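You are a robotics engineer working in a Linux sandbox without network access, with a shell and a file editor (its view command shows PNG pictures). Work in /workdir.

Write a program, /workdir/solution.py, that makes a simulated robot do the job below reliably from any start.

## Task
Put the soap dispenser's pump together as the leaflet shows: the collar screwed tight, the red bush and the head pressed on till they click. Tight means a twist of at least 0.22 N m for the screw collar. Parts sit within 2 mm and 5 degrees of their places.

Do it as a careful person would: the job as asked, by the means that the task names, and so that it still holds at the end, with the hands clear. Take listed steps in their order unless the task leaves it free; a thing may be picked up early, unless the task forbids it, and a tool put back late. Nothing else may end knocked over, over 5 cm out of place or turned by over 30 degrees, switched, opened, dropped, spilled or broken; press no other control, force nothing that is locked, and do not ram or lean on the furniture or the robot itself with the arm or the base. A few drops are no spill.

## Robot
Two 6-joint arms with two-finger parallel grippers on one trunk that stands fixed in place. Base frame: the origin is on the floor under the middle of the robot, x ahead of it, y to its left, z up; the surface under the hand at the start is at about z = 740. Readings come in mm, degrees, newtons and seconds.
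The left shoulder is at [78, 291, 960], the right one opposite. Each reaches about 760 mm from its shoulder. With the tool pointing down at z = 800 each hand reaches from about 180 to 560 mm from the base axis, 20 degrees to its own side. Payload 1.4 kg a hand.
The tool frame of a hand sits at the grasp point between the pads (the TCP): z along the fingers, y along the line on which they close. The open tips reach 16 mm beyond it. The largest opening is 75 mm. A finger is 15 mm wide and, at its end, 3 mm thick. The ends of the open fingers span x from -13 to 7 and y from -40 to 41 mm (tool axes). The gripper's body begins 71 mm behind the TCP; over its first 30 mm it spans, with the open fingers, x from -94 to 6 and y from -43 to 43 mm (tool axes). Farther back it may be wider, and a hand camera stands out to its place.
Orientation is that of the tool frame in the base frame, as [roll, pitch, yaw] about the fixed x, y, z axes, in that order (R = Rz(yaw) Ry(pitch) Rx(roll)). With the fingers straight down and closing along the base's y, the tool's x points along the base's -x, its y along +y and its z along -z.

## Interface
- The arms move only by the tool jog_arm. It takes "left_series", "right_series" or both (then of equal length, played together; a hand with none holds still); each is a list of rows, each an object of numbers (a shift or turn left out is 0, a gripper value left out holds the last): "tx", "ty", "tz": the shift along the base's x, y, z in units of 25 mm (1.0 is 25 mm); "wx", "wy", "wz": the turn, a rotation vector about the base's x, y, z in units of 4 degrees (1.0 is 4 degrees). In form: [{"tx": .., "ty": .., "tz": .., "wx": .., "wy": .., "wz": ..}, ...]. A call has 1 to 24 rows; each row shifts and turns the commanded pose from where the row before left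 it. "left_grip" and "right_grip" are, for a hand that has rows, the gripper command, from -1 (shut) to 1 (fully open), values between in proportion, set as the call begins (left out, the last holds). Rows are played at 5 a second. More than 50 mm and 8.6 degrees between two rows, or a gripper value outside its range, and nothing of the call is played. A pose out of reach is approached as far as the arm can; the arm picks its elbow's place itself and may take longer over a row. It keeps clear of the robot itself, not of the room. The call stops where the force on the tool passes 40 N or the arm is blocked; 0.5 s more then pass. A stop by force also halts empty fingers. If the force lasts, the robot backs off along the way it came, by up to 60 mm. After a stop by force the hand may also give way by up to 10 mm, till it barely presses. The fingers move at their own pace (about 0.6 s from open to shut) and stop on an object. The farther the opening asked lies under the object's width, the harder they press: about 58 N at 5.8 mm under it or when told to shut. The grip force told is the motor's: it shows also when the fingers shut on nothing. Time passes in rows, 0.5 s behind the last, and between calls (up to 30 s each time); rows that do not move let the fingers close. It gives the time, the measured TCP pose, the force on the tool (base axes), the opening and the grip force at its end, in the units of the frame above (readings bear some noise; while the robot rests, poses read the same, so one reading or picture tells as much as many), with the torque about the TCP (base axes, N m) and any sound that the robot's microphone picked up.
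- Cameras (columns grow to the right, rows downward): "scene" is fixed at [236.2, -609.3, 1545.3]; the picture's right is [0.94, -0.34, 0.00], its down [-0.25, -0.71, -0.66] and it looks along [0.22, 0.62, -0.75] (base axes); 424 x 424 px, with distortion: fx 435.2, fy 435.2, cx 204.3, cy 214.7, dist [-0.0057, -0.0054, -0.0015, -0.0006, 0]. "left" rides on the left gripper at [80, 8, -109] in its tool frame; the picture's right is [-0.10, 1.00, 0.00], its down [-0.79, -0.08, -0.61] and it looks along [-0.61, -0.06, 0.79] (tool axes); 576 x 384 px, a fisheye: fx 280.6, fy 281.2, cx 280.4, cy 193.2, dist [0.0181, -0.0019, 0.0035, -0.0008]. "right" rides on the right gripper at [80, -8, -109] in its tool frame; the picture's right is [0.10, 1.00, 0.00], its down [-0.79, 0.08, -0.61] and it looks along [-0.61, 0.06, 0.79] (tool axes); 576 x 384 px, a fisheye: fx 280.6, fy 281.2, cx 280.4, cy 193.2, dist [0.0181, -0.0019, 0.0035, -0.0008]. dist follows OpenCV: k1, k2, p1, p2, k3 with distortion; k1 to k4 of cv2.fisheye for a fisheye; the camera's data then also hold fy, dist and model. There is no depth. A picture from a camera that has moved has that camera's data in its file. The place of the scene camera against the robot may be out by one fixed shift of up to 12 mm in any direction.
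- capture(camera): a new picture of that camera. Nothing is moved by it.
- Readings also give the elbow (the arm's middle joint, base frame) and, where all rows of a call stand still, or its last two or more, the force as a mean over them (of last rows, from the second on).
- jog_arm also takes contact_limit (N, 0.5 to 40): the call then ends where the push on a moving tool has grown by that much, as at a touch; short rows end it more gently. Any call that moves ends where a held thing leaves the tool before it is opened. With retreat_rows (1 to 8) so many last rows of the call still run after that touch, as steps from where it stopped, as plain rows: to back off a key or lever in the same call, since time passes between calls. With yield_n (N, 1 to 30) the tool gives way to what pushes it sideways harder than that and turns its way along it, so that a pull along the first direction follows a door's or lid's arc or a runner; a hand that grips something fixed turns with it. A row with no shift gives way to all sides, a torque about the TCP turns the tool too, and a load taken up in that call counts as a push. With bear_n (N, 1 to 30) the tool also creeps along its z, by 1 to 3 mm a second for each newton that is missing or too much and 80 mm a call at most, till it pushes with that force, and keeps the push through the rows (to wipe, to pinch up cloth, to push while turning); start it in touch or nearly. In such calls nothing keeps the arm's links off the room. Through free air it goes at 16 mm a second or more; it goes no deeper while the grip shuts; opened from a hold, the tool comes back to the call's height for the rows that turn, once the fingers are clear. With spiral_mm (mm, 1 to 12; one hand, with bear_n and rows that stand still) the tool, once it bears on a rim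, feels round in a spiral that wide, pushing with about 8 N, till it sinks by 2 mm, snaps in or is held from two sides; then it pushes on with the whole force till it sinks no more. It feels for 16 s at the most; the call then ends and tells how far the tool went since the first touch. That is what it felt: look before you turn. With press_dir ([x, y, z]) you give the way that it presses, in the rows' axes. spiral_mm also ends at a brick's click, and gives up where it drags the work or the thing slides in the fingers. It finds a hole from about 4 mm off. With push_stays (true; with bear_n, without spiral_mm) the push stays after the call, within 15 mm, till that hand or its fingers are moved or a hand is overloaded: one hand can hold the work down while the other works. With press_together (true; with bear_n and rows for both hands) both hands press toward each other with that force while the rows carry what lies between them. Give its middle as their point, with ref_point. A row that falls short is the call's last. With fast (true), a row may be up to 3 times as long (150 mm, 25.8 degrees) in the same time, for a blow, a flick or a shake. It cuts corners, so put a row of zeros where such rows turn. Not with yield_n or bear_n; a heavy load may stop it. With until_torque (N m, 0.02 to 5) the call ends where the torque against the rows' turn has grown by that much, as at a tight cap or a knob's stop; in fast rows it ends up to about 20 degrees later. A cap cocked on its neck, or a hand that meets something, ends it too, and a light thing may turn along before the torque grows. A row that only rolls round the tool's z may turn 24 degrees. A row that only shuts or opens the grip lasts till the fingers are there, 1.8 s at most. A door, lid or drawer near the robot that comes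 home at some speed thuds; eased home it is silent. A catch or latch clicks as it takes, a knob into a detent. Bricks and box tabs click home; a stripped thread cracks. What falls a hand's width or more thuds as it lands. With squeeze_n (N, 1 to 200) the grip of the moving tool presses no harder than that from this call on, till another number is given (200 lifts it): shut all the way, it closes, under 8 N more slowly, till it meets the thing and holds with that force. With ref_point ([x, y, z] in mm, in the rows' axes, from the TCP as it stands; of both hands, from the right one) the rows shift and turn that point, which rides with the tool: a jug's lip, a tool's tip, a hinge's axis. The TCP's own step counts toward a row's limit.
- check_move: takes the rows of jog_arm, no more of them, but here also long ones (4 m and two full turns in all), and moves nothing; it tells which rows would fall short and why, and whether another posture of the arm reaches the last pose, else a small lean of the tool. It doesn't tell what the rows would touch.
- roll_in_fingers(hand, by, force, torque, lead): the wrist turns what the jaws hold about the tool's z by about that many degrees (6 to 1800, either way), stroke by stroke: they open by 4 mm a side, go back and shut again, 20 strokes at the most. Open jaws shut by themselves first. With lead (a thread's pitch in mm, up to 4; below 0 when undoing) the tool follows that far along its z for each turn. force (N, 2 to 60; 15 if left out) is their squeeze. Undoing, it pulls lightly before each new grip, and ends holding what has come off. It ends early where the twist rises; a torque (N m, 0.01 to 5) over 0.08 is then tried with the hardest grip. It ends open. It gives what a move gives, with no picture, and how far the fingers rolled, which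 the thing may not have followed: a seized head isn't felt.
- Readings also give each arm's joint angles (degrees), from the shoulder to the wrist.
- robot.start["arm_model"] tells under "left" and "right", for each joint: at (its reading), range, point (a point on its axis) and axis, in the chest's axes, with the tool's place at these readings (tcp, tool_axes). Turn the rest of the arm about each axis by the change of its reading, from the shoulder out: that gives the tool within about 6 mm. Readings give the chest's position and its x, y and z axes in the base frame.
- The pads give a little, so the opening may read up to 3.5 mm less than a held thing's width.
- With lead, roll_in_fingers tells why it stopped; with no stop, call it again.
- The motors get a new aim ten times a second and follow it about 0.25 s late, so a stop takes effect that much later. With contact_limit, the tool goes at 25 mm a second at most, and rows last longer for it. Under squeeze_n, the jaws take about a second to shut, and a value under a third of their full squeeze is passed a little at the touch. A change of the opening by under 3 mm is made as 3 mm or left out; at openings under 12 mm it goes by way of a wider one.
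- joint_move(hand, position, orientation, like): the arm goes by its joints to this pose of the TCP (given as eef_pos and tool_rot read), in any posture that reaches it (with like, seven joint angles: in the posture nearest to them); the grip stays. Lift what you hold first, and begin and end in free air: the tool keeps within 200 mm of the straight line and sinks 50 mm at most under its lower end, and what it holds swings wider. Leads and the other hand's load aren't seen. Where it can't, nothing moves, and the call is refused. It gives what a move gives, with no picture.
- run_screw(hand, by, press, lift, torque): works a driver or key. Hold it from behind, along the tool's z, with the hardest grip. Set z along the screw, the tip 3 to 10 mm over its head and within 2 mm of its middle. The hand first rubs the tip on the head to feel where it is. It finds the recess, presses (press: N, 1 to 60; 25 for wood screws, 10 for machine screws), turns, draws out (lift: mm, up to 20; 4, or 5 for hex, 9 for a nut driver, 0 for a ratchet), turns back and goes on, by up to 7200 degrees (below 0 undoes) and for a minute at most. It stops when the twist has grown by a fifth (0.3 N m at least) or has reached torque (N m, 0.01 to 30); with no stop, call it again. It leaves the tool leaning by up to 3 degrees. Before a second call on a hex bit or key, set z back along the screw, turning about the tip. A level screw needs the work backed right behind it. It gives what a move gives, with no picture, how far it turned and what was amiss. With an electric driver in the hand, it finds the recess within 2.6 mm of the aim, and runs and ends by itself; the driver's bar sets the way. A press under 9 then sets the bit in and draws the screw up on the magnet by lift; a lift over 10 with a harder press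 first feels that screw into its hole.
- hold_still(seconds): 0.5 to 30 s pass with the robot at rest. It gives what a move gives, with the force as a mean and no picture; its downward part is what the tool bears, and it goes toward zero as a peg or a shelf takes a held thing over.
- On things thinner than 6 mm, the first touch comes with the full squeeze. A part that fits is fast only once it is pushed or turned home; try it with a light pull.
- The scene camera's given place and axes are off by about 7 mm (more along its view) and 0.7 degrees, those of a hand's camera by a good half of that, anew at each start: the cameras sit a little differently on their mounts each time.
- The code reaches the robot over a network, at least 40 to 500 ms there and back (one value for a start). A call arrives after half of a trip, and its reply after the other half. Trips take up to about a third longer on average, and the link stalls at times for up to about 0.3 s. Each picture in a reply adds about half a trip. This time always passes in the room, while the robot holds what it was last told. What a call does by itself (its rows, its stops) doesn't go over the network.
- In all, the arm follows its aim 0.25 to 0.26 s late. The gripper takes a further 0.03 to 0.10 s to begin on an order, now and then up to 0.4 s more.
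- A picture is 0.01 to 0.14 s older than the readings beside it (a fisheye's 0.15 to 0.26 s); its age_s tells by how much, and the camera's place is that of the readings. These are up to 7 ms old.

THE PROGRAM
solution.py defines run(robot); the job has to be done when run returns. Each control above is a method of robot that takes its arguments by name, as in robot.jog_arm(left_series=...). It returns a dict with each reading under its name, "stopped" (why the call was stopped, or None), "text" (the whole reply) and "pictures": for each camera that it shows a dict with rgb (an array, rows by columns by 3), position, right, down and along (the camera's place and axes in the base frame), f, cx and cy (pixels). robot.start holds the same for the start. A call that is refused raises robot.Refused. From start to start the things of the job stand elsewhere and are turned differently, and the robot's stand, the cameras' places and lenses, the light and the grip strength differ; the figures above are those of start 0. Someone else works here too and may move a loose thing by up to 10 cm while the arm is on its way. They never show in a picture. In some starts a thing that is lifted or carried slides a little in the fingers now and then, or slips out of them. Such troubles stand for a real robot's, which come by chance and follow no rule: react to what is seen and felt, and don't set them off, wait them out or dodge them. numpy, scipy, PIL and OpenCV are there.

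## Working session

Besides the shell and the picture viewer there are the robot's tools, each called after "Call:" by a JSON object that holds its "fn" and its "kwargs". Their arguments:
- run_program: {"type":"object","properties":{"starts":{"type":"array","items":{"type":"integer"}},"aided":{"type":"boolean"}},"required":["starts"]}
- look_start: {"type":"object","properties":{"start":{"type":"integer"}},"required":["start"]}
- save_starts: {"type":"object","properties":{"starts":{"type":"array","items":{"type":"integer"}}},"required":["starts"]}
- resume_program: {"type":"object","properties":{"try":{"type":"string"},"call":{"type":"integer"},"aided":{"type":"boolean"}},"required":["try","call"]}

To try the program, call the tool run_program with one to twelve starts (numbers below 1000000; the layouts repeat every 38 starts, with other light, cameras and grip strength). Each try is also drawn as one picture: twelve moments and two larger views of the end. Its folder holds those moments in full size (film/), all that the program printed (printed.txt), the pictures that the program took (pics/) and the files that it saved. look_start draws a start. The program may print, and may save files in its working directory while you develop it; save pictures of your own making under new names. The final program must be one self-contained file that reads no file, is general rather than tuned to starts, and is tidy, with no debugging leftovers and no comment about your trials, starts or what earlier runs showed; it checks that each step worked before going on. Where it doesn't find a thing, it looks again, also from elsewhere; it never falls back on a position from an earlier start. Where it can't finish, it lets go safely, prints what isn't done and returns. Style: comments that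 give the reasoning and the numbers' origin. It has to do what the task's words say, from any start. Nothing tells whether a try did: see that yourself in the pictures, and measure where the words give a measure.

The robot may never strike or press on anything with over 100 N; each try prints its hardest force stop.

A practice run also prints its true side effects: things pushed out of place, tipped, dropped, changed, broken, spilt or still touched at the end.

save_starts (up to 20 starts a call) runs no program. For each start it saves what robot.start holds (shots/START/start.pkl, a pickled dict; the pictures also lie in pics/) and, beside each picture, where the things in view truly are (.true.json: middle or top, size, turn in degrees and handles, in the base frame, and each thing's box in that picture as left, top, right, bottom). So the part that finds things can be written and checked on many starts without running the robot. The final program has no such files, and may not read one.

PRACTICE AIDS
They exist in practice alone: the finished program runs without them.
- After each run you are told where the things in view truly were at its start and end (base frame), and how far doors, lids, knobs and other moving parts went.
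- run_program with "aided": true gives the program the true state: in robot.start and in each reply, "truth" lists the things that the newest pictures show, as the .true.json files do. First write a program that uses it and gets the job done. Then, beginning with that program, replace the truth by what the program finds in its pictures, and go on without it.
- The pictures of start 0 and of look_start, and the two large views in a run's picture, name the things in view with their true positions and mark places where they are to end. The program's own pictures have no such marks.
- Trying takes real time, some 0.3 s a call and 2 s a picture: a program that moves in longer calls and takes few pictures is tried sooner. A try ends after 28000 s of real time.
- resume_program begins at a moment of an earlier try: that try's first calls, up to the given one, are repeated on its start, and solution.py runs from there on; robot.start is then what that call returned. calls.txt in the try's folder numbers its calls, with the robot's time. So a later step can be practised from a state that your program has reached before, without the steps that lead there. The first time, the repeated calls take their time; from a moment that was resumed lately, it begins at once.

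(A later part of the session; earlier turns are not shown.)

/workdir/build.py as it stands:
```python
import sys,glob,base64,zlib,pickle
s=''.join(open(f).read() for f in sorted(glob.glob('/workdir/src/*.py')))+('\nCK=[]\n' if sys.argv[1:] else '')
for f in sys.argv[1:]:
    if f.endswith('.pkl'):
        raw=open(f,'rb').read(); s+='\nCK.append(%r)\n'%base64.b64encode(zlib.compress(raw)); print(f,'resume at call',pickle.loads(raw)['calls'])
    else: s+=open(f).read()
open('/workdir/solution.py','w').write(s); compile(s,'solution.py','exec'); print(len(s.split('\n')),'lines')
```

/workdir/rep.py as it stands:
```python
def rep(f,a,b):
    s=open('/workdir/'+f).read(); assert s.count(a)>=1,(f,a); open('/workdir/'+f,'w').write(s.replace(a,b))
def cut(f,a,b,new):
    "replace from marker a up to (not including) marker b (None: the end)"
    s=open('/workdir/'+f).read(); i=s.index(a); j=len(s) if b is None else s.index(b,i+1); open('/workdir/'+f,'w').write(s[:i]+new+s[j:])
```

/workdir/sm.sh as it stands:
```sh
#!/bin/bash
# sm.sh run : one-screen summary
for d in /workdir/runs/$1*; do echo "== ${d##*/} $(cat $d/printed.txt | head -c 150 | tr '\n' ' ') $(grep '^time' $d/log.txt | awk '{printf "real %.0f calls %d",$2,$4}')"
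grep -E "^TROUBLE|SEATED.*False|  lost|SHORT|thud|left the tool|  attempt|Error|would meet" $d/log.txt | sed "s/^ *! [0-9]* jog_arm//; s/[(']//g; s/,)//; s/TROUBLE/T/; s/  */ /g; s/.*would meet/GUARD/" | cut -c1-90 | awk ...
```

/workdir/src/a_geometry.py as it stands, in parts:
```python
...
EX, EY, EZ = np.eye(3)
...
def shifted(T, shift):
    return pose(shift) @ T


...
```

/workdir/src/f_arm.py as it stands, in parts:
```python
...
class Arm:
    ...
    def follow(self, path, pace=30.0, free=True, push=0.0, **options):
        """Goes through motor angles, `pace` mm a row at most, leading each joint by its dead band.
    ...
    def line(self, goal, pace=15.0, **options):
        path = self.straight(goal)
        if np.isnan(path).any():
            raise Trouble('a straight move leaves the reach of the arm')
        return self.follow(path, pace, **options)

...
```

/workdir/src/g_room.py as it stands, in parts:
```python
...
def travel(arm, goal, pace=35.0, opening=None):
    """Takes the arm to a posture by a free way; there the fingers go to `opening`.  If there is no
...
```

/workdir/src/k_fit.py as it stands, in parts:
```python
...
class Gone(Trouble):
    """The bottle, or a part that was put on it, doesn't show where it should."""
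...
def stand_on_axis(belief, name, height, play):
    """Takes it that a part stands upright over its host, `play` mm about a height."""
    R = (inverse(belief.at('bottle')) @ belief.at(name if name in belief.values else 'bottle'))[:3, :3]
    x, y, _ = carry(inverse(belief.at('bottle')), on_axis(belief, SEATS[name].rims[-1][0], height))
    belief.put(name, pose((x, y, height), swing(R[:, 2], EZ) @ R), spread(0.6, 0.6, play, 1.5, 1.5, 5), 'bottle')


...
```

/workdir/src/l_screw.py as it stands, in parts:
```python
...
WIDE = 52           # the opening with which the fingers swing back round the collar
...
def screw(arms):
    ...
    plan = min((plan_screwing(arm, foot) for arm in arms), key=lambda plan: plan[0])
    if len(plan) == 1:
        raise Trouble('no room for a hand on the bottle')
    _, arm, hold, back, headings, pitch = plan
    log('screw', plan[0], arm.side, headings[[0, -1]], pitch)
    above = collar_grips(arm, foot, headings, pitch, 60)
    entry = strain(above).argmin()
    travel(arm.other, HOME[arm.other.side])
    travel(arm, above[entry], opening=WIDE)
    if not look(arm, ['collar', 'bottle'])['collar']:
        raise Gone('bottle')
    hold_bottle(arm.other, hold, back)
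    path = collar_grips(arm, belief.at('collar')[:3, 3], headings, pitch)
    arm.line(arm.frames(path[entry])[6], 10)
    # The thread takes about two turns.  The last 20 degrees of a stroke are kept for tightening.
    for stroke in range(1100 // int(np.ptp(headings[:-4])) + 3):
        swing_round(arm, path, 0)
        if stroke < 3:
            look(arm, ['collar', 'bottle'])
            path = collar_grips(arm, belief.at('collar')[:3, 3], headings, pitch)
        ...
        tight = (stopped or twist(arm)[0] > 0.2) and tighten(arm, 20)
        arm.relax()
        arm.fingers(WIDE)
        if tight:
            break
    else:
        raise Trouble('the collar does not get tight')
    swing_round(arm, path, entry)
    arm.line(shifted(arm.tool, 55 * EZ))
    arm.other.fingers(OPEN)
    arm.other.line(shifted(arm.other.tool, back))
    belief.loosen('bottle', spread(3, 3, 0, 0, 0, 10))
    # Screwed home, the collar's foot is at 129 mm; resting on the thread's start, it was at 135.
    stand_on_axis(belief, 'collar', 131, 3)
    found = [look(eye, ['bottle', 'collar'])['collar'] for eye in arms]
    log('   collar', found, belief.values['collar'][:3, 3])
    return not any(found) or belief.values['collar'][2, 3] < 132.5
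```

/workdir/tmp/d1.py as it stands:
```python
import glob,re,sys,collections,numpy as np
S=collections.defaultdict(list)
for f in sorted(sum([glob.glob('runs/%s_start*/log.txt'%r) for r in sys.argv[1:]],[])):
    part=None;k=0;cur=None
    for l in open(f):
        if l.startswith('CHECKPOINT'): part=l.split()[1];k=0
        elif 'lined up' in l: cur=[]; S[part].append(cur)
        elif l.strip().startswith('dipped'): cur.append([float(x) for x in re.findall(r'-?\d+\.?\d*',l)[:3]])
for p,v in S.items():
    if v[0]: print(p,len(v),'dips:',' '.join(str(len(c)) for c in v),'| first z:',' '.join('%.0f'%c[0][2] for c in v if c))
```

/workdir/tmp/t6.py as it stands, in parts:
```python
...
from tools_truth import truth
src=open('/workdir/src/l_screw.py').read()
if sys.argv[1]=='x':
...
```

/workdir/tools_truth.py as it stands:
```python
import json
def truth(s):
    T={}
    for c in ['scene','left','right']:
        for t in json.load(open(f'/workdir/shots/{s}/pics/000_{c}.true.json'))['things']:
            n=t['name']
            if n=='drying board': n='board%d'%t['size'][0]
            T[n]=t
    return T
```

```bash
cd /workdir && awk '/CHECKPOINT bottle/,/CHECKPOINT ring/' runs/050_start23/log.txt | grep -v "fit long\|File\|fit short\|\^" | sed 's/  */ /g' | cut -c1-130 | head -60; grep -n -B14 -A12 "SEATED piston False" runs/050_start23/log.txt | sed 's/  */ /g' | cut -c1-130
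```

```text
CHECKPOINT bottle call 26 real 139 cpu 32
 ! 27 jog_arm None | head pan, tilt: [1.6, 55.4]
 ! 28 jog_arm None | head pan, tilt: [1.6, 55.4]
 look #13 left call 29
 ! 30 jog_arm None | head pan, tilt: [1.6, 55.4]
 look #14 left call 31
 try bottle [548.91 0.46 740. ] 0.46 0.0 -> 0.0 0.89 0.44
 locate bottle 2 0.89
 look #14 left call 31
 fit bottle 362 share 0.91 surprise 0.8 [ 0.85 -2.2 -2.65 0.73 0.39 0.09]
 bottle belief [549.55 0.26 810.97] tilt 0.0 sd [1.88 1.89 0.48] truth [562.0, 5.0, 811.0] 0 [740.0, 882.0]
station [360. 0.] 6.5 4.4589062392647785
grasp bottle left cost 4.3 opening 46 pitch 35
 ! 32 jog_arm None | head pan, tilt: [1.6, 55.4]
 ! 33 jog_arm None | head pan, tilt: [1.6, 55.4]
 look #15 left call 34
 fit bottle 448 share 0.91 surprise 0.6 [-0.77 -0.31 0.15 0.01 0.48 0.22]
 ! 35 jog_arm None | head pan, tilt: [1.6, 55.4]
 look #16 left call 36
 fit bottle 393 share 0.85 surprise 0.8 [-1.7 0.72 -0.12 0.26 0.72 0.17]
 ! 37 jog_arm None | head pan, tilt: [1.6, 55.4]
 look #17 left call 38
 fit bottle 391 share 0.87 surprise 1.1 [-0.83 1.1 0.19 0.34 0.61 0.1 ]
 ! 39 jog_arm None | head pan, tilt: [1.6, 55.4]
 ! 40 jog_arm None | head pan, tilt: [1.6, 55.4]
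 at grip True [-0.55 0.19 0.02 -0.12 0.07 -0.77]
 ! 41 jog_arm None | head pan, tilt: [1.6, 55.4]
 shut 32.0 32.3
 ! 42 jog_arm None | head pan, tilt: [1.6, 55.4]
 look #18 left call 43
 fit bottle 399 share 0.84 surprise 1.1 [-0.91 0.38 0.73 0.41 0.62 2.25]
 in hand bottle lean 35 tips 126.6 opening 32.0 [ 77.67 -0.47 120.25]
 ! 44 jog_arm stopped in row 4 (left hand): the held thing left the tool; the commanded pose is now the measured one | head pan, t
TROUBLE () stopped in row 4 (left hand): the held thing left the tool
 ! 45 jog_arm None | head pan, tilt: [1.6, 55.4]
 ! 46 jog_arm None | head pan, tilt: [1.6, 55.4]
 lost bottle 0.0
 ! 47 jog_arm None | head pan, tilt: [1.6, 55.4]
 ! 48 jog_arm None | head pan, tilt: [1.6, 55.4]
 look #19 left call 49
 ! 50 jog_arm None | head pan, tilt: [1.6, 55.4]
 look #20 left call 51
 ! 52 jog_arm None | head pan, tilt: [1.6, 55.4]
 look #21 left call 53
 ! 54 jog_arm None | head pan, tilt: [1.6, 55.4]
 look #22 left call 55
 ! 56 jog_arm None | head pan, tilt: [1.6, 55.4]
 look #23 left call 57
 ! 58 jog_arm None | head pan, tilt: [1.6, 55.4]
 look #24 left call 59
 ! 60 jog_arm None | head pan, tilt: [1.6, 55.4]
 ! 61 jog_arm None | head pan, tilt: [1.6, 55.4]
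 look #25 right call 62
 ! 63 jog_arm None | head pan, tilt: [1.6, 55.4]
 look #26 right call 64
 ! 65 jog_arm None | head pan, tilt: [1.6, 55.4]
 look #27 right call 66
 ! 67 jog_arm None | head pan, tilt: [1.6, 55.4]
 look #28 right call 68
 ! 69 jog_arm None | head pan, tilt: [1.6, 55.4]
918- in [-1.16 -1.44 2.69] [3.4 2.6 1.8]
919- look #143 left call 347
920- fit piston 48 share 0.94 surprise 1.2 [ 0.54 -1.11 -0.1 -0.08 -0.09 -0.01]
921- ! 348 jog_arm None | head pan, tilt: [1.6, 55.4]
922- ! 349 jog_arm None | head pan, tilt: [1.6, 55.4]
923- look #144 left call 350
924- fit bottle 79 share 1.00 surprise 1.0 [ 1.12 -1.23 -0.12 0.13 0.05 -0.01]
925- fit piston 68 share 0.96 surprise 2.4 [-1.52 -0.76 -3.08 0.16 -0.36 0.14]
926- look #145 right call 351
927- fit bottle 305 share 0.76 surprise 0.6 [-0.09 0.47 0.17 0.14 0.05 -0.22]
928- fit piston 111 share 0.81 surprise 8.6 [-1.03 -1.02 8.14 0.06 0.34 0.16]
929- fit piston* 103 share 0.80 surprise 6.4 [ 0.32 -0.87 6.72 0.25 0.37 0.08]
930- fit piston* 104 share 0.80 surprise 2.5 [ 1.68 -1.02 6.01 0.03 -0.11 0.02]
931- seated piston [True, True] [ 0.12 0.03 136.48] tilt 0.4
932:SEATED piston False
933- piston belief [361.47 1.53 911.42] tilt 0.4 sd [1.26 0.79 1.32] truth [372.0, 3.0, 903.0] 0 [870.0, 937.0]
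934- bottle belief [361.36 1.7 812.44] tilt 0.1 sd [0.7 0.72 0.22] truth [374.0, 4.0, 811.0] 0 [740.0, 882.0]
935- look #146 left call 352
936- fit bottle 95 share 0.94 surprise 1.2 [ 1.33 -0.92 -0.55 0.64 0.25 -0.08]
937- fit piston 69 share 0.93 surprise 2.4 [-1.45 -0.8 -3.08 -0.56 -0.38 0.14]
938- look #147 right call 353
939- fit bottle 301 share 0.82 surprise 0.6 [-0.17 0.01 -0.51 -0.03 0.07 -0.03]
940- fit piston 88 share 0.81 surprise 1.5 [-0.19 -0.94 0.19 0.6 0.33 0.1 ]
941- seated piston [True, True] [ -0.78 -0.29 130.3 ] tilt 0.6
942-SEATED piston True
943- piston belief [360.59 0.97 905.25] tilt 0.6 sd [0.78 0.76 0.42] truth [372.0, 3.0, 903.0] 0 [870.0, 937.0]
944- bottle belief [361.34 1.69 812.45] tilt 0.1 sd [0.7 0.72 0.22] truth [374.0, 4.0, 811.0] 0 [740.0, 882.0]
```

```bash
cd /workdir && grep -n "head pan\|elbow" dev_hooks.py | cut -c1-260; export OMP_NUM_THREADS=1; python3 build.py dev_hooks.py dev_run.py && python3 tmp/s2.py 17 2>&1 | tail -3 | cut -c1-200
```

```text
2708 lines
17 [350.   0.] r2 l2 r2 l2 r2 r2 l2 r2 l2 noroute 0 calls 194 30s
```

```bash
cd /workdir && sed -n 1,38p dev_hooks.py | cut -c1-240
```

```text
# ---------------------------------------------------------------- development hooks
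import os, pickle, time, sys
np.set_printoptions(suppress=True, linewidth=200, precision=2)
LOG = open('log.txt', 'w', buffering=1)
def log(*a): print(*a, file=LOG)
NAMES={'soap dispenser':'bottle','seal ring':'ring','pump barrel':'barrel','dip tube':'tube','valve ball':'ball','pump spring':'spring','pump piston':'piston','guide bush':'bush','screw collar':'collar','pump head':'head','leaflet':'leaflet
def tname(t): return NAMES.get(t['name']) or {320:'long',256:'short'}.get(int(t['size'][0]),t['name'])
HALF=dict(bottle=71,ring=5,barrel=40,tube=35,ball=6,spring=18,piston=33.5,bush=7.5,collar=11.4,head=13,long=37,short=31,leaflet=133)
def tpose(t):
    n=tname(t); T=pose([*t['centre'][:2],t['foot_top_z'][0]],turn(t['yaw']*EZ))
    if n=='head': T=T@pose([0,13,0],turn(-90*EZ))
    if n=='leaflet': T=T@pose([0,-96,0],turn(90*EZ))
    return T
class Spy:
    def __init__(s,robot): s.robot=robot; s.start=robot.start; s.Refused=robot.Refused; s.calls=0; s.truth={}; s.pics=0; s.t0=time.time(); s.take(robot.start)
    def take(s,r):
        for t in r.get('truth') or []: s.truth[tname(t)]=t
    def __getattr__(s,n):
        def call(**k):
            if s.calls>BUDGET[0]: raise SystemError('call budget')
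            r=getattr(s.robot,n)(**k); s.calls+=1; s.take(r)
            if n=='capture': s.pics+=1; s.last_pic=r['pictures'][k['camera']]
            odd=' / '.join(l for l in r['text'].split('\n') if l and not l.startswith(('left_','right_','chest','t:','truth','left joints','right joints')))
            if n!='capture' and (r.get('stopped') or odd): log('   !',s.calls,n,r.get('stopped'),'|',odd[:400])
            return r
        return call
BUDGET=[2500]; SPY=[None]; SHOTS=[]
def picture(view,marks,tag,crop=25,size=420):
    im=(255*np.clip(view.rgb[:,:,::-1]/200,0,1)**.75).astype(np.uint8); lo=np.zeros(2,int)
    marks=[m for m in marks if len(m[0])]
    if crop is not None and marks:
        U=np.vstack([m[0] for m in marks if m[2]] or [m[0] for m in marks]); lo=np.maximum(U.min(0)-crop,0).astype(int); hi=(U.max(0)+crop).astype(int); im=im[lo[1]:hi[1],lo[0]:hi[0]]
    z=size/max(im.shape[:2]); im=cv2.resize(im,None,fx=z,fy=z,interpolation=cv2.INTER_CUBIC)
    for U,c,_ in marks:
        for u in (U-lo+.5)*z-.5: cv2.circle(im,(int(round(u[0])),int(round(u[1]))),0,c,-1)
    im=np.ascontiguousarray(im[::-1,::-1]); cv2.putText(im,tag,(2,12),cv2.FONT_HERSHEY_SIMPLEX,.42,(0,255,255),1,cv2.LINE_AA)
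```

```bash
cd /workdir && sed -i "s/'truth','left joints','right joints')/'truth','head pan','left joints','right joints')/" dev_hooks.py && python3 build.py dev_hooks.py dev_run.py
```

```text
2708 lines
```

Call:
{"fn": "run_program", "kwargs": {"starts": [12,24,26,27,28,29,30,31], "aided": true}}

```text
start 12: the program ran to its end; ended at 1247 s after 739 calls; force stops 0; side effects: none; picture: runs/051_start12/film.png
truly, at the start (base frame, mm): soap dispenser middle [434.0, -225.0, 811.0], turned 63.0 degrees; seal ring middle [430.0, -341.0, 745.0], turned 134.0 degrees; pump barrel middle [577.0, 334.0, 753.0], turned 173.0 degrees; dip tube middle [602.0, -415.0, 789.0], turned -79.0 degrees; valve ball middle [598.0, 323.0, 746.0], turned 120.0 degrees; pump spring middle [550.0, -150.0, 770.0], turned 44.0 degrees; pump piston middle [589.0, -353.0, 785.0], turned -79.0 degrees; guide bush middle [454.0, 19.0, 747.0], turned -62.0 degrees; screw collar middle [464.0, 160.0, 751.0], turned 85.0 degrees; pump head middle [480.0, 91.0, 753.0], turned 1.0 degrees; drying board middle [577.0, -290.0, 777.0], turned -79.0 degrees
truly, at the end (base frame, mm): soap dispenser middle [355.0, -6.0, 811.0], turned 92.0 degrees; pump barrel middle [355.0, -7.0, 858.0], turned 120.0 degrees; pump piston middle [355.0, -6.0, 903.0], turned -26.0 degrees; guide bush middle [355.0, -7.0, 900.0], turned -56.0 degrees; screw collar middle [355.0, -6.0, 880.0], turned 54.0 degrees; pump head middle [357.0, -19.0, 937.0], turned 11.0 degrees; drying board middle [578.0, -290.0, 777.0], turned -79.0 degrees; drying board middle [555.0, 150.0, 771.0], turned -90.0 degrees
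The pump is put together.

start 24: the program ran to its end; ended at 964 s after 619 calls; force stops 0; side effects: none; picture: runs/051_start24/film.png
truly, at the start (base frame, mm): soap dispenser middle [550.0, -267.0, 811.0], turned 83.0 degrees; seal ring middle [642.0, -344.0, 745.0], turned -135.0 degrees; pump barrel middle [337.0, 306.0, 780.0], turned -96.0 degrees; dip tube middle [456.0, -424.0, 789.0], turned -90.0 degrees; valve ball middle [451.0, 85.0, 758.0], turned -162.0 degrees; pump spring middle [490.0, -90.0, 758.0], turned -85.0 degrees; pump piston middle [455.0, -360.0, 785.0], turned -90.0 degrees; guide bush middle [461.0, 165.0, 747.0], turned 102.0 degrees; screw collar middle [366.0, -207.0, 751.0], turned 177.0 degrees; pump head middle [374.0, 9.0, 753.0], turned -29.0 degrees; drying board middle [455.0, -296.0, 777.0], turned -90.0 degrees; drying board middle [399.0, 170.0, 771.0], turned -73.0 degrees
truly, at the end (base frame, mm): soap dispenser middle [319.0, -81.0, 811.0], turned 116.0 degrees; pump barrel middle [319.0, -81.0, 858.0], turned -165.0 degrees; pump piston middle [319.0, -81.0, 903.0], turned -55.0 degrees; guide bush middle [319.0, -81.0, 900.0], turned 13.0 degrees; screw collar middle [319.0, -81.0, 880.0], turned -166.0 degrees; pump head middle [316.0, -94.0, 938.0], turned -13.0 degrees; drying board middle [454.0, -296.0, 777.0], turned -90.0 degrees; drying board middle [399.0, 170.0, 771.0], turned -73.0 degrees
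The pump is put together.

start 26: the program ran to its end; ended at 929 s after 578 calls; force stops 0; side effects: none; picture: runs/051_start26/film.png
truly, at the start (base frame, mm): soap dispenser middle [287.0, 138.0, 811.0], turned 97.0 degrees; seal ring middle [562.0, 66.0, 745.0], turned -58.0 degrees; pump barrel middle [437.0, 479.0, 780.0], turned -2.0 degrees; dip tube middle [448.0, -265.0, 789.0], turned -90.0 degrees; valve ball middle [423.0, 205.0, 758.0], turned -18.0 degrees; pump spring middle [376.0, -19.0, 758.0], turned 80.0 degrees; pump piston middle [447.0, -201.0, 785.0], turned -90.0 degrees; guide bush middle [537.0, -7.0, 747.0], turned -30.0 degrees; screw collar middle [392.0, -250.0, 759.0], turned -169.0 degrees; pump head middle [419.0, 156.0, 765.0], turned 110.0 degrees; drying board middle [384.0, 227.0, 771.0], turned -90.0 degrees; drying board middle [447.0, -137.0, 777.0], turned -90.0 degrees
truly, at the end (base frame, mm): soap dispenser middle [314.0, 40.0, 811.0], turned 93.0 degrees; pump barrel middle [314.0, 40.0, 858.0], turned -103.0 degrees; pump piston middle [314.0, 41.0, 903.0], turned -64.0 degrees; guide bush middle [314.0, 40.0, 900.0], turned -22.0 degrees; screw collar middle [314.0, 40.0, 880.0], turned -143.0 degrees; pump head middle [327.0, 38.0, 937.0], turned 79.0 degrees; drying board middle [384.0, 227.0, 771.0], turned -90.0 degrees; drying board middle [446.0, -137.0, 777.0], turned -90.0 degrees
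The pump is put together.

start 27: the program ran to its end; ended at 1221 s after 617 calls; force stops 0; side effects: none; picture: runs/051_start27/film.png
truly, at the start (base frame, mm): soap dispenser middle [392.0, 78.0, 811.0], turned -65.0 degrees; seal ring middle [307.0, -163.0, 745.0], turned 156.0 degrees; pump barrel middle [574.0, 339.0, 780.0], turned 145.0 degrees; dip tube middle [545.0, -355.0, 789.0], turned -95.0 degrees; valve ball middle [423.0, 184.0, 746.0], turned 54.0 degrees; pump spring middle [468.0, -397.0, 758.0], turned 37.0 degrees; pump piston middle [552.0, -291.0, 785.0], turned -95.0 degrees; guide bush middle [526.0, 200.0, 759.0], turned 101.0 degrees; screw collar middle [503.0, -20.0, 751.0], turned 113.0 degrees; pump head middle [604.0, 58.0, 753.0], turned -27.0 degrees; drying board middle [501.0, 212.0, 771.0], turned -93.0 degrees; drying board middle [558.0, -227.0, 777.0], turned -95.0 degrees
truly, at the end (base frame, mm): soap dispenser middle [355.0, -3.0, 811.0], turned -84.0 degrees; pump barrel middle [355.0, -3.0, 858.0], turned 90.0 degrees; pump piston middle [355.0, -3.0, 903.0], turned -58.0 degrees; guide bush middle [355.0, -3.0, 900.0], turned 67.0 degrees; screw collar middle [355.0, -3.0, 880.0], turned 107.0 degrees; pump head middle [343.0, 2.0, 937.0], turned -108.0 degrees; drying board middle [501.0, 212.0, 771.0], turned -93.0 degrees; drying board middle [557.0, -228.0, 777.0], turned -96.0 degrees
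The pump is put together.

start 28: the program ran to its end; ended at 1133 s after 716 calls; force stops 0; side effects: none; picture: runs/051_start28/film.png
truly, at the start (base frame, mm): soap dispenser middle [463.0, -124.0, 811.0], turned 94.0 degrees; seal ring middle [398.0, -286.0, 757.0], turned -158.0 degrees; pump barrel middle [391.0, -139.0, 780.0], turned -94.0 degrees; dip tube middle [384.0, -467.0, 789.0], turned -85.0 degrees; valve ball middle [502.0, 246.0, 746.0], turned -104.0 degrees; pump spring middle [344.0, -463.0, 770.0], turned 9.0 degrees; pump piston middle [377.0, -403.0, 785.0], turned -85.0 degrees; guide bush middle [317.0, 39.0, 759.0], turned -107.0 degrees; screw collar middle [290.0, -189.0, 751.0], turned -99.0 degrees; pump head middle [553.0, -144.0, 753.0], turned -161.0 degrees; drying board middle [371.0, -340.0, 777.0], turned -85.0 degrees; drying board middle [346.0, -15.0, 771.0], turned -98.0 degrees
truly, at the end (base frame, mm): soap dispenser middle [451.0, -1.0, 811.0], turned 114.0 degrees; pump barrel middle [450.0, 0.0, 858.0], turned -99.0 degrees; pump piston middle [450.0, 0.0, 903.0], turned -41.0 degrees; guide bush middle [450.0, 0.0, 900.0], turned -94.0 degrees; screw collar middle [451.0, -1.0, 880.0], turned -97.0 degrees; pump head middle [437.0, -1.0, 937.0], turned -89.0 degrees; drying board middle [371.0, -339.0, 777.0], turned -85.0 degrees; drying board middle [346.0, -15.0, 771.0], turned -98.0 degrees
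The pump is put together.

start 29: the program ran to its end; ended at 1050 s after 630 calls; force stops 0; side effects: none; picture: runs/051_start29/film.png
truly, at the start (base frame, mm): soap dispenser middle [327.0, 64.0, 811.0], turned -51.0 degrees; seal ring middle [518.0, -278.0, 752.0], turned -158.0 degrees; pump barrel middle [424.0, 390.0, 792.0], turned -75.0 degrees; dip tube middle [467.0, -318.0, 789.0], turned -88.0 degrees; pump spring middle [526.0, 25.0, 758.0], turned 84.0 degrees; pump piston middle [465.0, -254.0, 785.0], turned -88.0 degrees; guide bush middle [495.0, 101.0, 747.0], turned 144.0 degrees; screw collar middle [535.0, -189.0, 751.0], turned -45.0 degrees; pump head middle [345.0, 296.0, 753.0], turned -65.0 degrees; drying board middle [413.0, 279.0, 771.0], turned -111.0 degrees; drying board middle [463.0, -190.0, 777.0], turned -88.0 degrees; leaflet middle [701.0, 139.0, 873.0], turned -87.0 degrees
truly, at the end (base frame, mm): soap dispenser middle [349.0, -2.0, 811.0], turned -48.0 degrees; pump barrel middle [348.0, -1.0, 858.0], turned -141.0 degrees; pump piston middle [348.0, -1.0, 903.0], turned -50.0 degrees; guide bush middle [348.0, -1.0, 900.0], turned 116.0 degrees; screw collar middle [349.0, -2.0, 880.0], turned -39.0 degrees; pump head middle [336.0, 5.0, 937.0], turned -115.0 degrees; drying board middle [413.0, 279.0, 771.0], turned -111.0 degrees; drying board middle [465.0, -187.0, 777.0], turned -88.0 degrees
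The pump is put together.

start 30: the program ran to its end; ended at 1020 s after 622 calls; force stops 0; side effects: none; picture: runs/051_start30/film.png
truly, at the start (base frame, mm): soap dispenser middle [333.0, -193.0, 811.0], turned 91.0 degrees; seal ring middle [552.0, -360.0, 745.0], turned 118.0 degrees; pump barrel middle [554.0, 3.0, 780.0], turned -111.0 degrees; dip tube middle [437.0, -403.0, 789.0], turned -91.0 degrees; valve ball middle [381.0, 235.0, 746.0], turned -77.0 degrees; pump spring middle [400.0, -95.0, 758.0], turned 167.0 degrees; pump piston middle [438.0, -339.0, 785.0], turned -91.0 degrees; guide bush middle [501.0, -73.0, 747.0], turned 134.0 degrees; screw collar middle [540.0, -148.0, 751.0], turned 144.0 degrees; pump head middle [261.0, 74.0, 753.0], turned 109.0 degrees; drying board middle [315.0, 70.0, 771.0], turned -82.0 degrees; drying board middle [438.0, -275.0, 777.0], turned -91.0 degrees
truly, at the end (base frame, mm): soap dispenser middle [424.0, 30.0, 811.0], turned 108.0 degrees; pump barrel middle [425.0, 30.0, 858.0], turned -118.0 degrees; pump piston middle [424.0, 30.0, 903.0], turned -66.0 degrees; guide bush middle [425.0, 30.0, 900.0], turned 141.0 degrees; screw collar middle [424.0, 30.0, 880.0], turned 163.0 degrees; pump head middle [418.0, 41.0, 937.0], turned -148.0 degrees; drying board middle [438.0, -276.0, 777.0], turned -91.0 degrees; drying board middle [315.0, 70.0, 771.0], turned -82.0 degrees
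The pump is put together.

start 31: the program ran to its end; ended at 924 s after 568 calls; force stops 0; side effects: none; picture: runs/051_start31/film.png
truly, at the start (base frame, mm): soap dispenser middle [467.0, 150.0, 811.0], turned -49.0 degrees; seal ring middle [567.0, 115.0, 745.0], turned -167.0 degrees; pump barrel middle [499.0, 268.0, 792.0], turned 118.0 degrees; dip tube middle [570.0, -223.0, 789.0], turned -89.0 degrees; pump spring middle [536.0, -176.0, 770.0], turned -97.0 degrees; pump piston middle [570.0, -159.0, 785.0], turned -89.0 degrees; guide bush middle [444.0, 496.0, 747.0], turned 175.0 degrees; screw collar middle [417.0, -205.0, 751.0], turned 42.0 degrees; pump head middle [406.0, 258.0, 753.0], turned -48.0 degrees; drying board middle [473.0, 341.0, 771.0], turned -80.0 degrees
truly, at the end (base frame, mm): soap dispenser middle [359.0, 5.0, 811.0], turned -83.0 degrees; pump barrel middle [359.0, 4.0, 858.0], turned 61.0 degrees; pump piston middle [359.0, 4.0, 903.0], turned -63.0 degrees; guide bush middle [359.0, 4.0, 900.0], turned 97.0 degrees; screw collar middle [359.0, 5.0, 880.0], turned 66.0 degrees; pump head middle [346.0, 5.0, 937.0], turned -92.0 degrees; drying board middle [473.0, 341.0, 771.0], turned -80.0 degrees
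The pump is put together.
```

```bash
cd /workdir && ./sm.sh 051 10 && python3 tmp/d1.py 050 051 2>&1 | tail -14 | cut -c1-200
```

```text
== 051_start12 The pump is put together.  real 1582 calls 739
   2x T tube the tube is not where it was
   1x SEATED ball False
   1x T spring the spring is not where it was
== 051_start24 The pump is put together.  real 1217 calls 619
== 051_start26 The pump is put together.  real 1134 calls 578
== 051_start27 The pump is put together.  real 1279 calls 617
== 051_start28 The pump is put together.  real 1281 calls 716
   1x T ring the fingers did not close on the ring
   1x  stopped in row 2 right hand): the held thing left the tool; the commanded pose is now the
   1x T ring stopped in row 2 right hand): the held thing left the tool
   1x  lost ring 0.2
   1x SEATED ring False
   1x T spring the bottle is not to be seen in its place
== 051_start29 The pump is put together.  real 1160 calls 630
   2x T ring the fingers did not close on the ring
== 051_start30 The pump is put together.  real 1228 calls 622
   1x T ) a straight move leaves the reach of the arm
   1x T ) the bottle is not to be seen in its place
== 051_start31 The pump is put together.  real 1082 calls 568
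ring 17 dips: 2 1 1 1 1 2 1 1 1 1 1 1 1 1 2 2 1 | first z: -1 -4 -5 -1 -2 -1 -6 -4 -5 -4 -3 -3 -4 -3 -2 -0 -4
barrel 16 dips: 1 1 1 1 1 2 1 2 1 2 1 1 1 1 2 1 | first z: -3 -6 -4 -5 -6 -3 -3 -1 -6 -1 -5 -5 -9 -4 -3 -5
tube 38 dips: 1 2 1 1 2 1 1 0 1 1 1 2 1 1 2 1 2 1 1 1 1 2 1 1 1 2 4 3 1 1 1 1 1 1 1 1 1 1 | first z: -6 1 0 -4 -0 -1 -5 -6 -2 -5 1 -3 -5 2 1 -3 -1 -4 -3 -6 1 0 -3 -2 -3 0 0 -6 -3 -5 -2 -7 -0 -7 -3 -6 
spring 15 dips: 2 1 2 1 1 1 1 1 2 1 1 1 2 1 1 | first z: -3 -5 -1 -7 -5 -4 -4 -8 -1 -6 -5 -7 -1 -5 -3
piston 16 dips: 1 2 1 1 1 1 1 1 2 1 1 1 1 1 1 1 | first z: -5 -3 -5 -7 -4 -6 -4 -5 -2 -6 -7 -5 -6 -4 -5 -4
bush 32 dips: 1 2 1 1 1 1 1 1 1 1 2 1 1 0 1 2 1 1 1 1 1 1 2 1 1 2 2 1 2 1 1 1 | first z: -6 2 -6 -3 -5 -4 -6 -3 -6 -3 -3 -3 -4 -8 -1 -4 -2 -8 -3 -9 -4 -2 -1 -6 -1 -3 -5 -2 -3 -8 -3
collar 16 dips: 1 1 1 2 2 2 3 1 4 3 2 1 2 1 1 3 | first z: -4 -7 -3 -3 -3 -1 -3 -6 -3 -3 -1 -3 -1 -5 -4 -1
head 15 dips: 1 1 2 1 0 1 1 1 1 1 1 2 1 2 1 | first z: -2 -2 -1 -3 -5 -4 -3 -5 -5 -4 1 -6 -2 -5
bottle 1 dips: 1 | first z: -4
```

```bash
cd /workdir && f(){ grep -v "fit long\|File\|fit short\|\^\|^ *[a-z_]*(.*$" | sed 's/  */ /g' | cut -c1-130; }; echo ==30; awk '/CHECKPOINT bottle/,/CHECKPOINT ring/' runs/051_start30/log.txt | f | head -60; echo ==28;  grep -B22 -A6 "TROUBLE ('spring" runs/051_start28/log.txt | f
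```

```text
==30
CHECKPOINT bottle call 26 real 136 cpu 34
 look #13 right call 28
 look #14 right call 30
 try bottle [ 340.48 -193.96 740. ] 0.48 0.0 -> 0.0 1.00 0.50
 locate bottle 2 1.00
 look #14 right call 30
 fit bottle 464 share 1.04 surprise 0.7 [-1.96 0.3 1.81 -0.07 0.56 0.29]
 bottle belief [ 341.31 -193.9 811.04] tilt 0.0 sd [1.89 1.81 0.48] truth [333.0, -193.0, 811.0] 0 [740.0, 882.0]
station [430. 30.] 107.33322680498569 4.249661442509276
station [440. 0.] 110.5 5.125149852920821
grasp bottle right cost 1.6 opening 46 pitch 15
 look #15 right call 33
 fit bottle 456 share 1.02 surprise 1.2 [-1.5 -0.05 2.81 -0. 0.35 -0.2 ]
 look #16 right call 35
 fit bottle 460 share 1.02 surprise 1.3 [-2.3 0.09 2.21 0.06 0.44 -0.43]
 look #17 right call 37
 fit bottle 461 share 1.03 surprise 0.9 [-1.4 -0.92 1.75 -0.13 0.32 0.09]
 at grip True [ 0.08 0.07 -0.62 -0.01 -0.1 -0.57]
 shut 32.5 32.4
 look #18 right call 42
 fit bottle 455 share 1.00 surprise 0.7 [-0.91 -0.75 1.64 -0.27 0.17 -0.38]
 in hand bottle lean 15 tips 126.5 opening 32.5 [ 34.25 -0.3 138.77]
 look #19 right call 44
 still bottle 454 share 0.96 was 1.00 moved 0.08
 look #20 right call 45
 still bottle 454 share 0.99 was 1.00 moved 0.08
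 down [432.52 31.5 741.95] tilt 1 [4.1 3.1 1. ]
 look #21 left call 53
 look #22 left call 55
 try bottle [432.21 30.92 740. ] 0.42 0.0 -> 0.0 0.96 0.49
 locate bottle 2 0.96
 look #22 left call 55
 fit bottle 451 share 0.99 surprise 0.5 [-0.02 0.22 1.48 -0.12 -0.12 -0.11]
 bottle belief [431.29 30.41 811.04] tilt 0.0 sd [1.55 1.47 0.48] truth [424.0, 31.0, 811.0] 0 [740.0, 882.0]
station [431.3 30.41] 57.649867546072954 4.282060739760689
CHECKPOINT ring call 55 real 184 cpu 43
CHECKPOINT bottle call 539 real 1063 cpu 116
 look #171 left call 542
 look #172 left call 544
 try bottle [430.64 31.02 740. ] 0.32 0.0 -> 0.0 0.81 0.40
 try bottle [ 481.72 -219.68 769.85] 0.24 87.0 -> 87.0 0.00 0.00
 try bottle [431.83 26.17 740. ] 0.24 0.0 -> 0.0 0.81 0.40
 locate bottle 2 0.81
 look #172 left call 544
 fit bottle 365 share 0.92 surprise 0.3 [-0.27 0.18 0.42 0.22 0.07 0.01]
 bottle belief [430.64 29.24 811.02] tilt 0.0 sd [0.87 1.01 0.47] truth [424.0, 31.0, 811.0] 0 [740.0, 882.0]
station [430.64 29.24] 57.13103252881935 4.275323457428415
screw 4.275491667667719 right [106.61 31.61] 35
 look #173 right call 547
 fit collar 175 share 0.98 surprise 3.4 [-0.52 0.88 -4.19 -0.13 0.06 0.08]
 fit bottle 49 share 1.02 surprise 3.5 [ 3.64 4.56 1.23 1.37 -1.41 -0.1 ]
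 look #174 left call 550
 fit bottle 344 share 0.87 surprise 1.1 [-0.34 -0.24 1.19 -0.33 -0.09 -0.26]
 look #175 left call 552
 fit bottle 343 share 0.79 surprise 0.6 [ 0.37 0.52 1.53 -0.48 0.04 -0.06]
 holding 59.2
 look #176 right call 560
 fit collar 199 share 0.57 surprise 5.9 [ 3.66 -1.94 -3.59 -0.14 0.36 2.45]
 fit collar* 202 share 0.56 surprise 5.4 [ 3.76 -1.67 -3.77 -0.2 0.36 2.04]
 fit collar* 203 share 0.53 surprise 3.5 [ 3.83 -1.32 -3.95 -0.22 0.51 -12.65]
==28
 fit spring 78 share 1.69 surprise 1.0 [-2.03 0.43 0.44 0.36 1.18 0.1 ]
 fit bottle 0 share 0.00 surprise inf [0. 0. 0. 0. 0. 0.]
 look #122 right call 318
 fit spring 89 share 1.60 surprise 1.0 [-0.14 0.08 -0.77 0.51 0.17 -0.28]
 fit bottle 0 share 0.00 surprise inf [0. 0. 0. 0. 0. 0.]
 look #123 right call 320
 fit spring 97 share 1.59 surprise 1.1 [-0.94 0.63 -0.23 0.8 0.73 -0.29]
 at grip True [ 0.03 -0.25 -0.15 -0.06 -0.1 -1.25]
 shut 15.8 11.6
 look #124 right call 324
 fit spring 82 share 1.46 surprise 2.9 [ 1.37 1.21 -0.48 2.04 -0.97 -0.27]
 in hand spring lean 25 tips 20.5 opening 15.8 [12.39 1.07 35.52]
 look #125 left call 327
 fit bottle 59 share 0.40 surprise 0.7 [-1.68 2.21 0.6 0.3 0.2 -0.02]
 fit bottle* 58 share 0.38 surprise 0.5 [-1.35 2.04 0.63 0.23 0.07 -0.06]
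 fit bottle* 54 share 0.38 surprise 0.5 [-2.42 2.7 0.72 0.42 0.39 -0.04]
TROUBLE ('spring',) the bottle is not to be seen in its place
CHECKPOINT bottle call 330 real 490 cpu 100
 look #126 left call 332
 look #127 left call 334
```

```bash
cd /workdir && f(){ grep -v "fit long\|File\|fit short\|\^\|^ *[a-z_]*(.*$" | sed 's/  */ /g' | cut -c1-130; }; awk '/CHECKPOINT screw/,/CHECKPOINT bottle call 539/' runs/051_start30/log.txt | f | head -70;  awk '/look #176 right/,/CHECKPOINT head/' runs/051_start30/log.txt | f | head -50; grep -h "stroke\|tighten\|  collar" runs/05[01]_start*/log.txt | grep "tighten\|  collar \[" | tail -30 | sed 's/  */ /g' | cut -c1-100
```

```text
CHECKPOINT screw call 428 real 634 cpu 111
screw 4.411485212175156 right [106.77 26.77] 35
 look #164 right call 432
 fit collar 186 share 0.94 surprise 2.4 [-0.74 0.69 -0.04 -0.19 0.15 8.36]
 fit bottle 54 share 1.01 surprise 0.7 [ 0.83 0.91 0.2 0.37 -0.36 -0.04]
 look #165 left call 435
 fit bottle 349 share 0.94 surprise 1.1 [-0.12 -0.85 0.61 -0.44 -0.17 -0.31]
 look #166 left call 437
 fit bottle 335 share 0.85 surprise 0.8 [-0.15 -0.65 0.45 -0.45 -0.04 -0.2 ]
 holding 58.8
 look #167 right call 444
 fit collar 207 share 0.55 surprise 1.9 [-1.03 -1.58 0.55 -0.01 -0.35 0.03]
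 fit collar* 207 share 0.56 surprise 1.6 [-1.01 -1.57 0.57 -0.01 -0.44 -0.01]
 fit collar* 207 share 0.54 surprise 1.3 [-1.13 -1.57 0.58 0.09 -0.25 -5.43]
 fit bottle 204 share 0.88 surprise 1.1 [ 0.15 1.24 0.1 0.31 -0.32 0.36]
 stroke False (0.03, 0.02)
 look #168 right call 450
 fit collar 207 share 0.55 surprise 1.1 [-0.5 -1.25 -0.07 -0.12 -0.09 -0.02]
 fit collar* 206 share 0.55 surprise 1.0 [-0.53 -1.32 -0.05 -0.15 -0.08 -0.03]
 fit collar* 207 share 0.55 surprise 0.8 [-0.59 -1.25 -0.06 -0.02 0.06 -3.93]
 fit bottle 202 share 0.87 surprise 0.8 [ 0.16 0.7 0.19 -0.05 -0.14 0.1 ]
 stroke False (0.06, -0.01)
 look #169 right call 456
 fit collar 205 share 0.55 surprise 1.9 [-0.43 -1.54 -0.74 -0.33 -0.14 -0.02]
 fit collar* 206 share 0.56 surprise 1.5 [-0.44 -1.66 -0.71 -0.37 -0.17 -0.05]
 fit collar* 207 share 0.57 surprise 1.4 [-0.89 -1.15 -0.96 -0.35 0.38 10.3 ]
 fit bottle 202 share 0.85 surprise 0.6 [ 0.22 0.75 -0.11 0.03 -0.13 0.09]
 stroke False (0.11, 0.08)
 stroke False (0.11, 0.03)
 stroke False (0.03, 0.01)
 stroke False (0.03, 0.01)
 stroke False (0.05, 0.02)
 stroke False (0.06, 0.03)
 stroke False (0.08, 0.02)
 stroke False (-0.02, -0.04)
 stroke False (0.1, 0.05)
 stroke False (0.09, -0.01)
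 ! 511 jog_arm stopped in row 3 (right hand): the torque grew by the amount asked; the commanded pose is now the measured one | st
 stroke True (-0.1, -0.12)
 tighten 0.5 (0.19, 0.11) 0.665833348350894
 tighten 0.7 (0.19, 0.16) 1.3897080505764308
 tighten 0.8 (0.27, 0.23) 2.060991687368748
 tighten 0.9 (0.27, 0.25) 2.9920981840483876
 tighten 1.0 (0.4, 0.34) 4.093595479378273
 tighten 1.0 (0.37, 0.31) 4.9691395412993415
 tighten 1.0 (0.4, 0.42) 5.671844724384854
 tighten 1.0 (0.46, 0.41) 6.295038420301196
 tighten 1.0 (0.42, 0.38) 6.804742442224537
 tighten 1.0 (0.45, 0.39) 7.25993030628787
 tighten 1.0 (0.41, 0.39) 7.696508659564444
 tighten 1.0 (0.46, 0.4) 8.096968362588427
 tighten 1.2 (0.53, 0.5) 8.761590629964203
TROUBLE () a straight move leaves the reach of the arm
screw 4.407546157062043 right [106.77 26.77] 35
 look #170 right call 537
 fit collar 185 share 0.95 surprise 5.9 [-1.07 0.09 -5.21 0.05 0.24 -0.01]
 fit collar* 179 share 0.95 surprise 4.7 [-1.02 0.05 -5.29 0.08 0.28 0. ]
 fit collar* 181 share 0.88 surprise 1.9 [-0.63 0.14 -5.72 0.16 0.23 0.42]
 fit bottle 73 share 0.91 surprise 0.5 [ 0.13 0.46 0.65 0.19 -0.17 -0.01]
TROUBLE () the bottle is not to be seen in its place
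CHECKPOINT bottle call 539 real 1063 cpu 116
 look #176 right call 560
 fit collar 199 share 0.57 surprise 5.9 [ 3.66 -1.94 -3.59 -0.14 0.36 2.45]
 fit collar* 202 share 0.56 surprise 5.4 [ 3.76 -1.67 -3.77 -0.2 0.36 2.04]
 fit collar* 203 share 0.53 surprise 3.5 [ 3.83 -1.32 -3.95 -0.22 0.51 -12.65]
 fit bottle 205 share 0.79 surprise 2.6 [ 1.09 0.74 1.3 0.05 0.3 -0.45]
 ! 563 jog_arm stopped in row 6 (right hand): the torque grew by the amount asked; the commanded pose is now the measured one | st
 stroke True (-0.09, -0.06)
 tighten 0.5 (0.24, 0.22) 0.131598405110104
 tighten 0.7 (0.35, 0.21) 0.19120595229879456
 tighten 0.8 (0.38, 0.27) 0.3782366688951413
 tighten 0.9 (0.47, 0.36) 0.6948956519626179
 tighten 1.0 (0.55, 0.4) 1.08362255341531
 look #177 left call 576
 fit bottle 334 share 0.92 surprise 0.6 [ 0.92 -0.66 1.31 -0.35 0.04 0.07]
 fit collar 193 share 0.97 surprise 1.9 [ 2.11 2.27 0.41 -0.03 0.06 10.76]
 look #178 right call 577
 fit bottle 128 share 0.94 surprise 1.2 [ 1.06 1.58 0.69 0.27 -0.71 0.21]
 fit collar 181 share 0.98 surprise 1.3 [-1.7 -0.44 0.74 0.21 0.48 -0.01]
 collar [True, True] [ -0.12 -0.11 129.84]
CHECKPOINT head call 577 real 1147 cpu 122
 collar [True, True] [ 0.41 0.02 129.07]
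 tighten 0.5 (0.19, 0.11) 0.665833348350894
 tighten 0.7 (0.19, 0.16) 1.3897080505764308
 tighten 0.8 (0.27, 0.23) 2.060991687368748
 tighten 0.9 (0.27, 0.25) 2.9920981840483876
 tighten 1.0 (0.4, 0.34) 4.093595479378273
 tighten 1.0 (0.37, 0.31) 4.9691395412993415
 tighten 1.0 (0.4, 0.42) 5.671844724384854
 tighten 1.0 (0.46, 0.41) 6.295038420301196
 tighten 1.0 (0.42, 0.38) 6.804742442224537
 tighten 1.0 (0.45, 0.39) 7.25993030628787
 tighten 1.0 (0.41, 0.39) 7.696508659564444
 tighten 1.0 (0.46, 0.4) 8.096968362588427
 tighten 1.2 (0.53, 0.5) 8.761590629964203
 tighten 0.5 (0.24, 0.22) 0.131598405110104
 tighten 0.7 (0.35, 0.21) 0.19120595229879456
 tighten 0.8 (0.38, 0.27) 0.3782366688951413
 tighten 0.9 (0.47, 0.36) 0.6948956519626179
 tighten 1.0 (0.55, 0.4) 1.08362255341531
 collar [True, True] [ -0.12 -0.11 129.84]
 tighten 0.5 (0.15, 0.11) 0.288340554586469
 tighten 0.7 (0.24, 0.12) 1.067509100540427
 tighten 0.8 (0.25, 0.16) 1.998257157211782
 tighten 0.9 (0.31, 0.21) 2.9896997593845853
 tighten 1.0 (0.35, 0.21) 4.247398687728598
 tighten 1.0 (0.38, 0.26) 5.14807521442021
 tighten 1.0 (0.44, 0.31) 5.97723531182492
 tighten 1.0 (0.45, 0.32) 6.585225691303002
 tighten 1.0 (0.5, 0.35) 7.271735940535741
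 collar [True, True] [ 0.1 0.14 129.23]
```

```bash
cd /workdir && python3 - <<'E'
from rep import rep,cut
f='src/l_screw.py'
rep(f,"    arm.line(shifted(arm.tool, 55 * EZ))\n","    arm.follow([above[entry]], 15)\n")
rep(f,"""    travel(arm, above[entry], opening=WIDE)
""","""    travel(arm, above[entry], opening=WIDE)
    # Resting on the thread's start, the collar's foot is at 135 mm; screwed home, at 129.
    stand_on_axis(belief, 'collar', 133, 3)
""")
rep(f,"    # Screwed home, the collar's foot is at 129 mm; resting on the thread's start, it was at 135.\n","")
E
python3 build.py dev_hooks.py dev_run.py
```

```text
2709 lines
```

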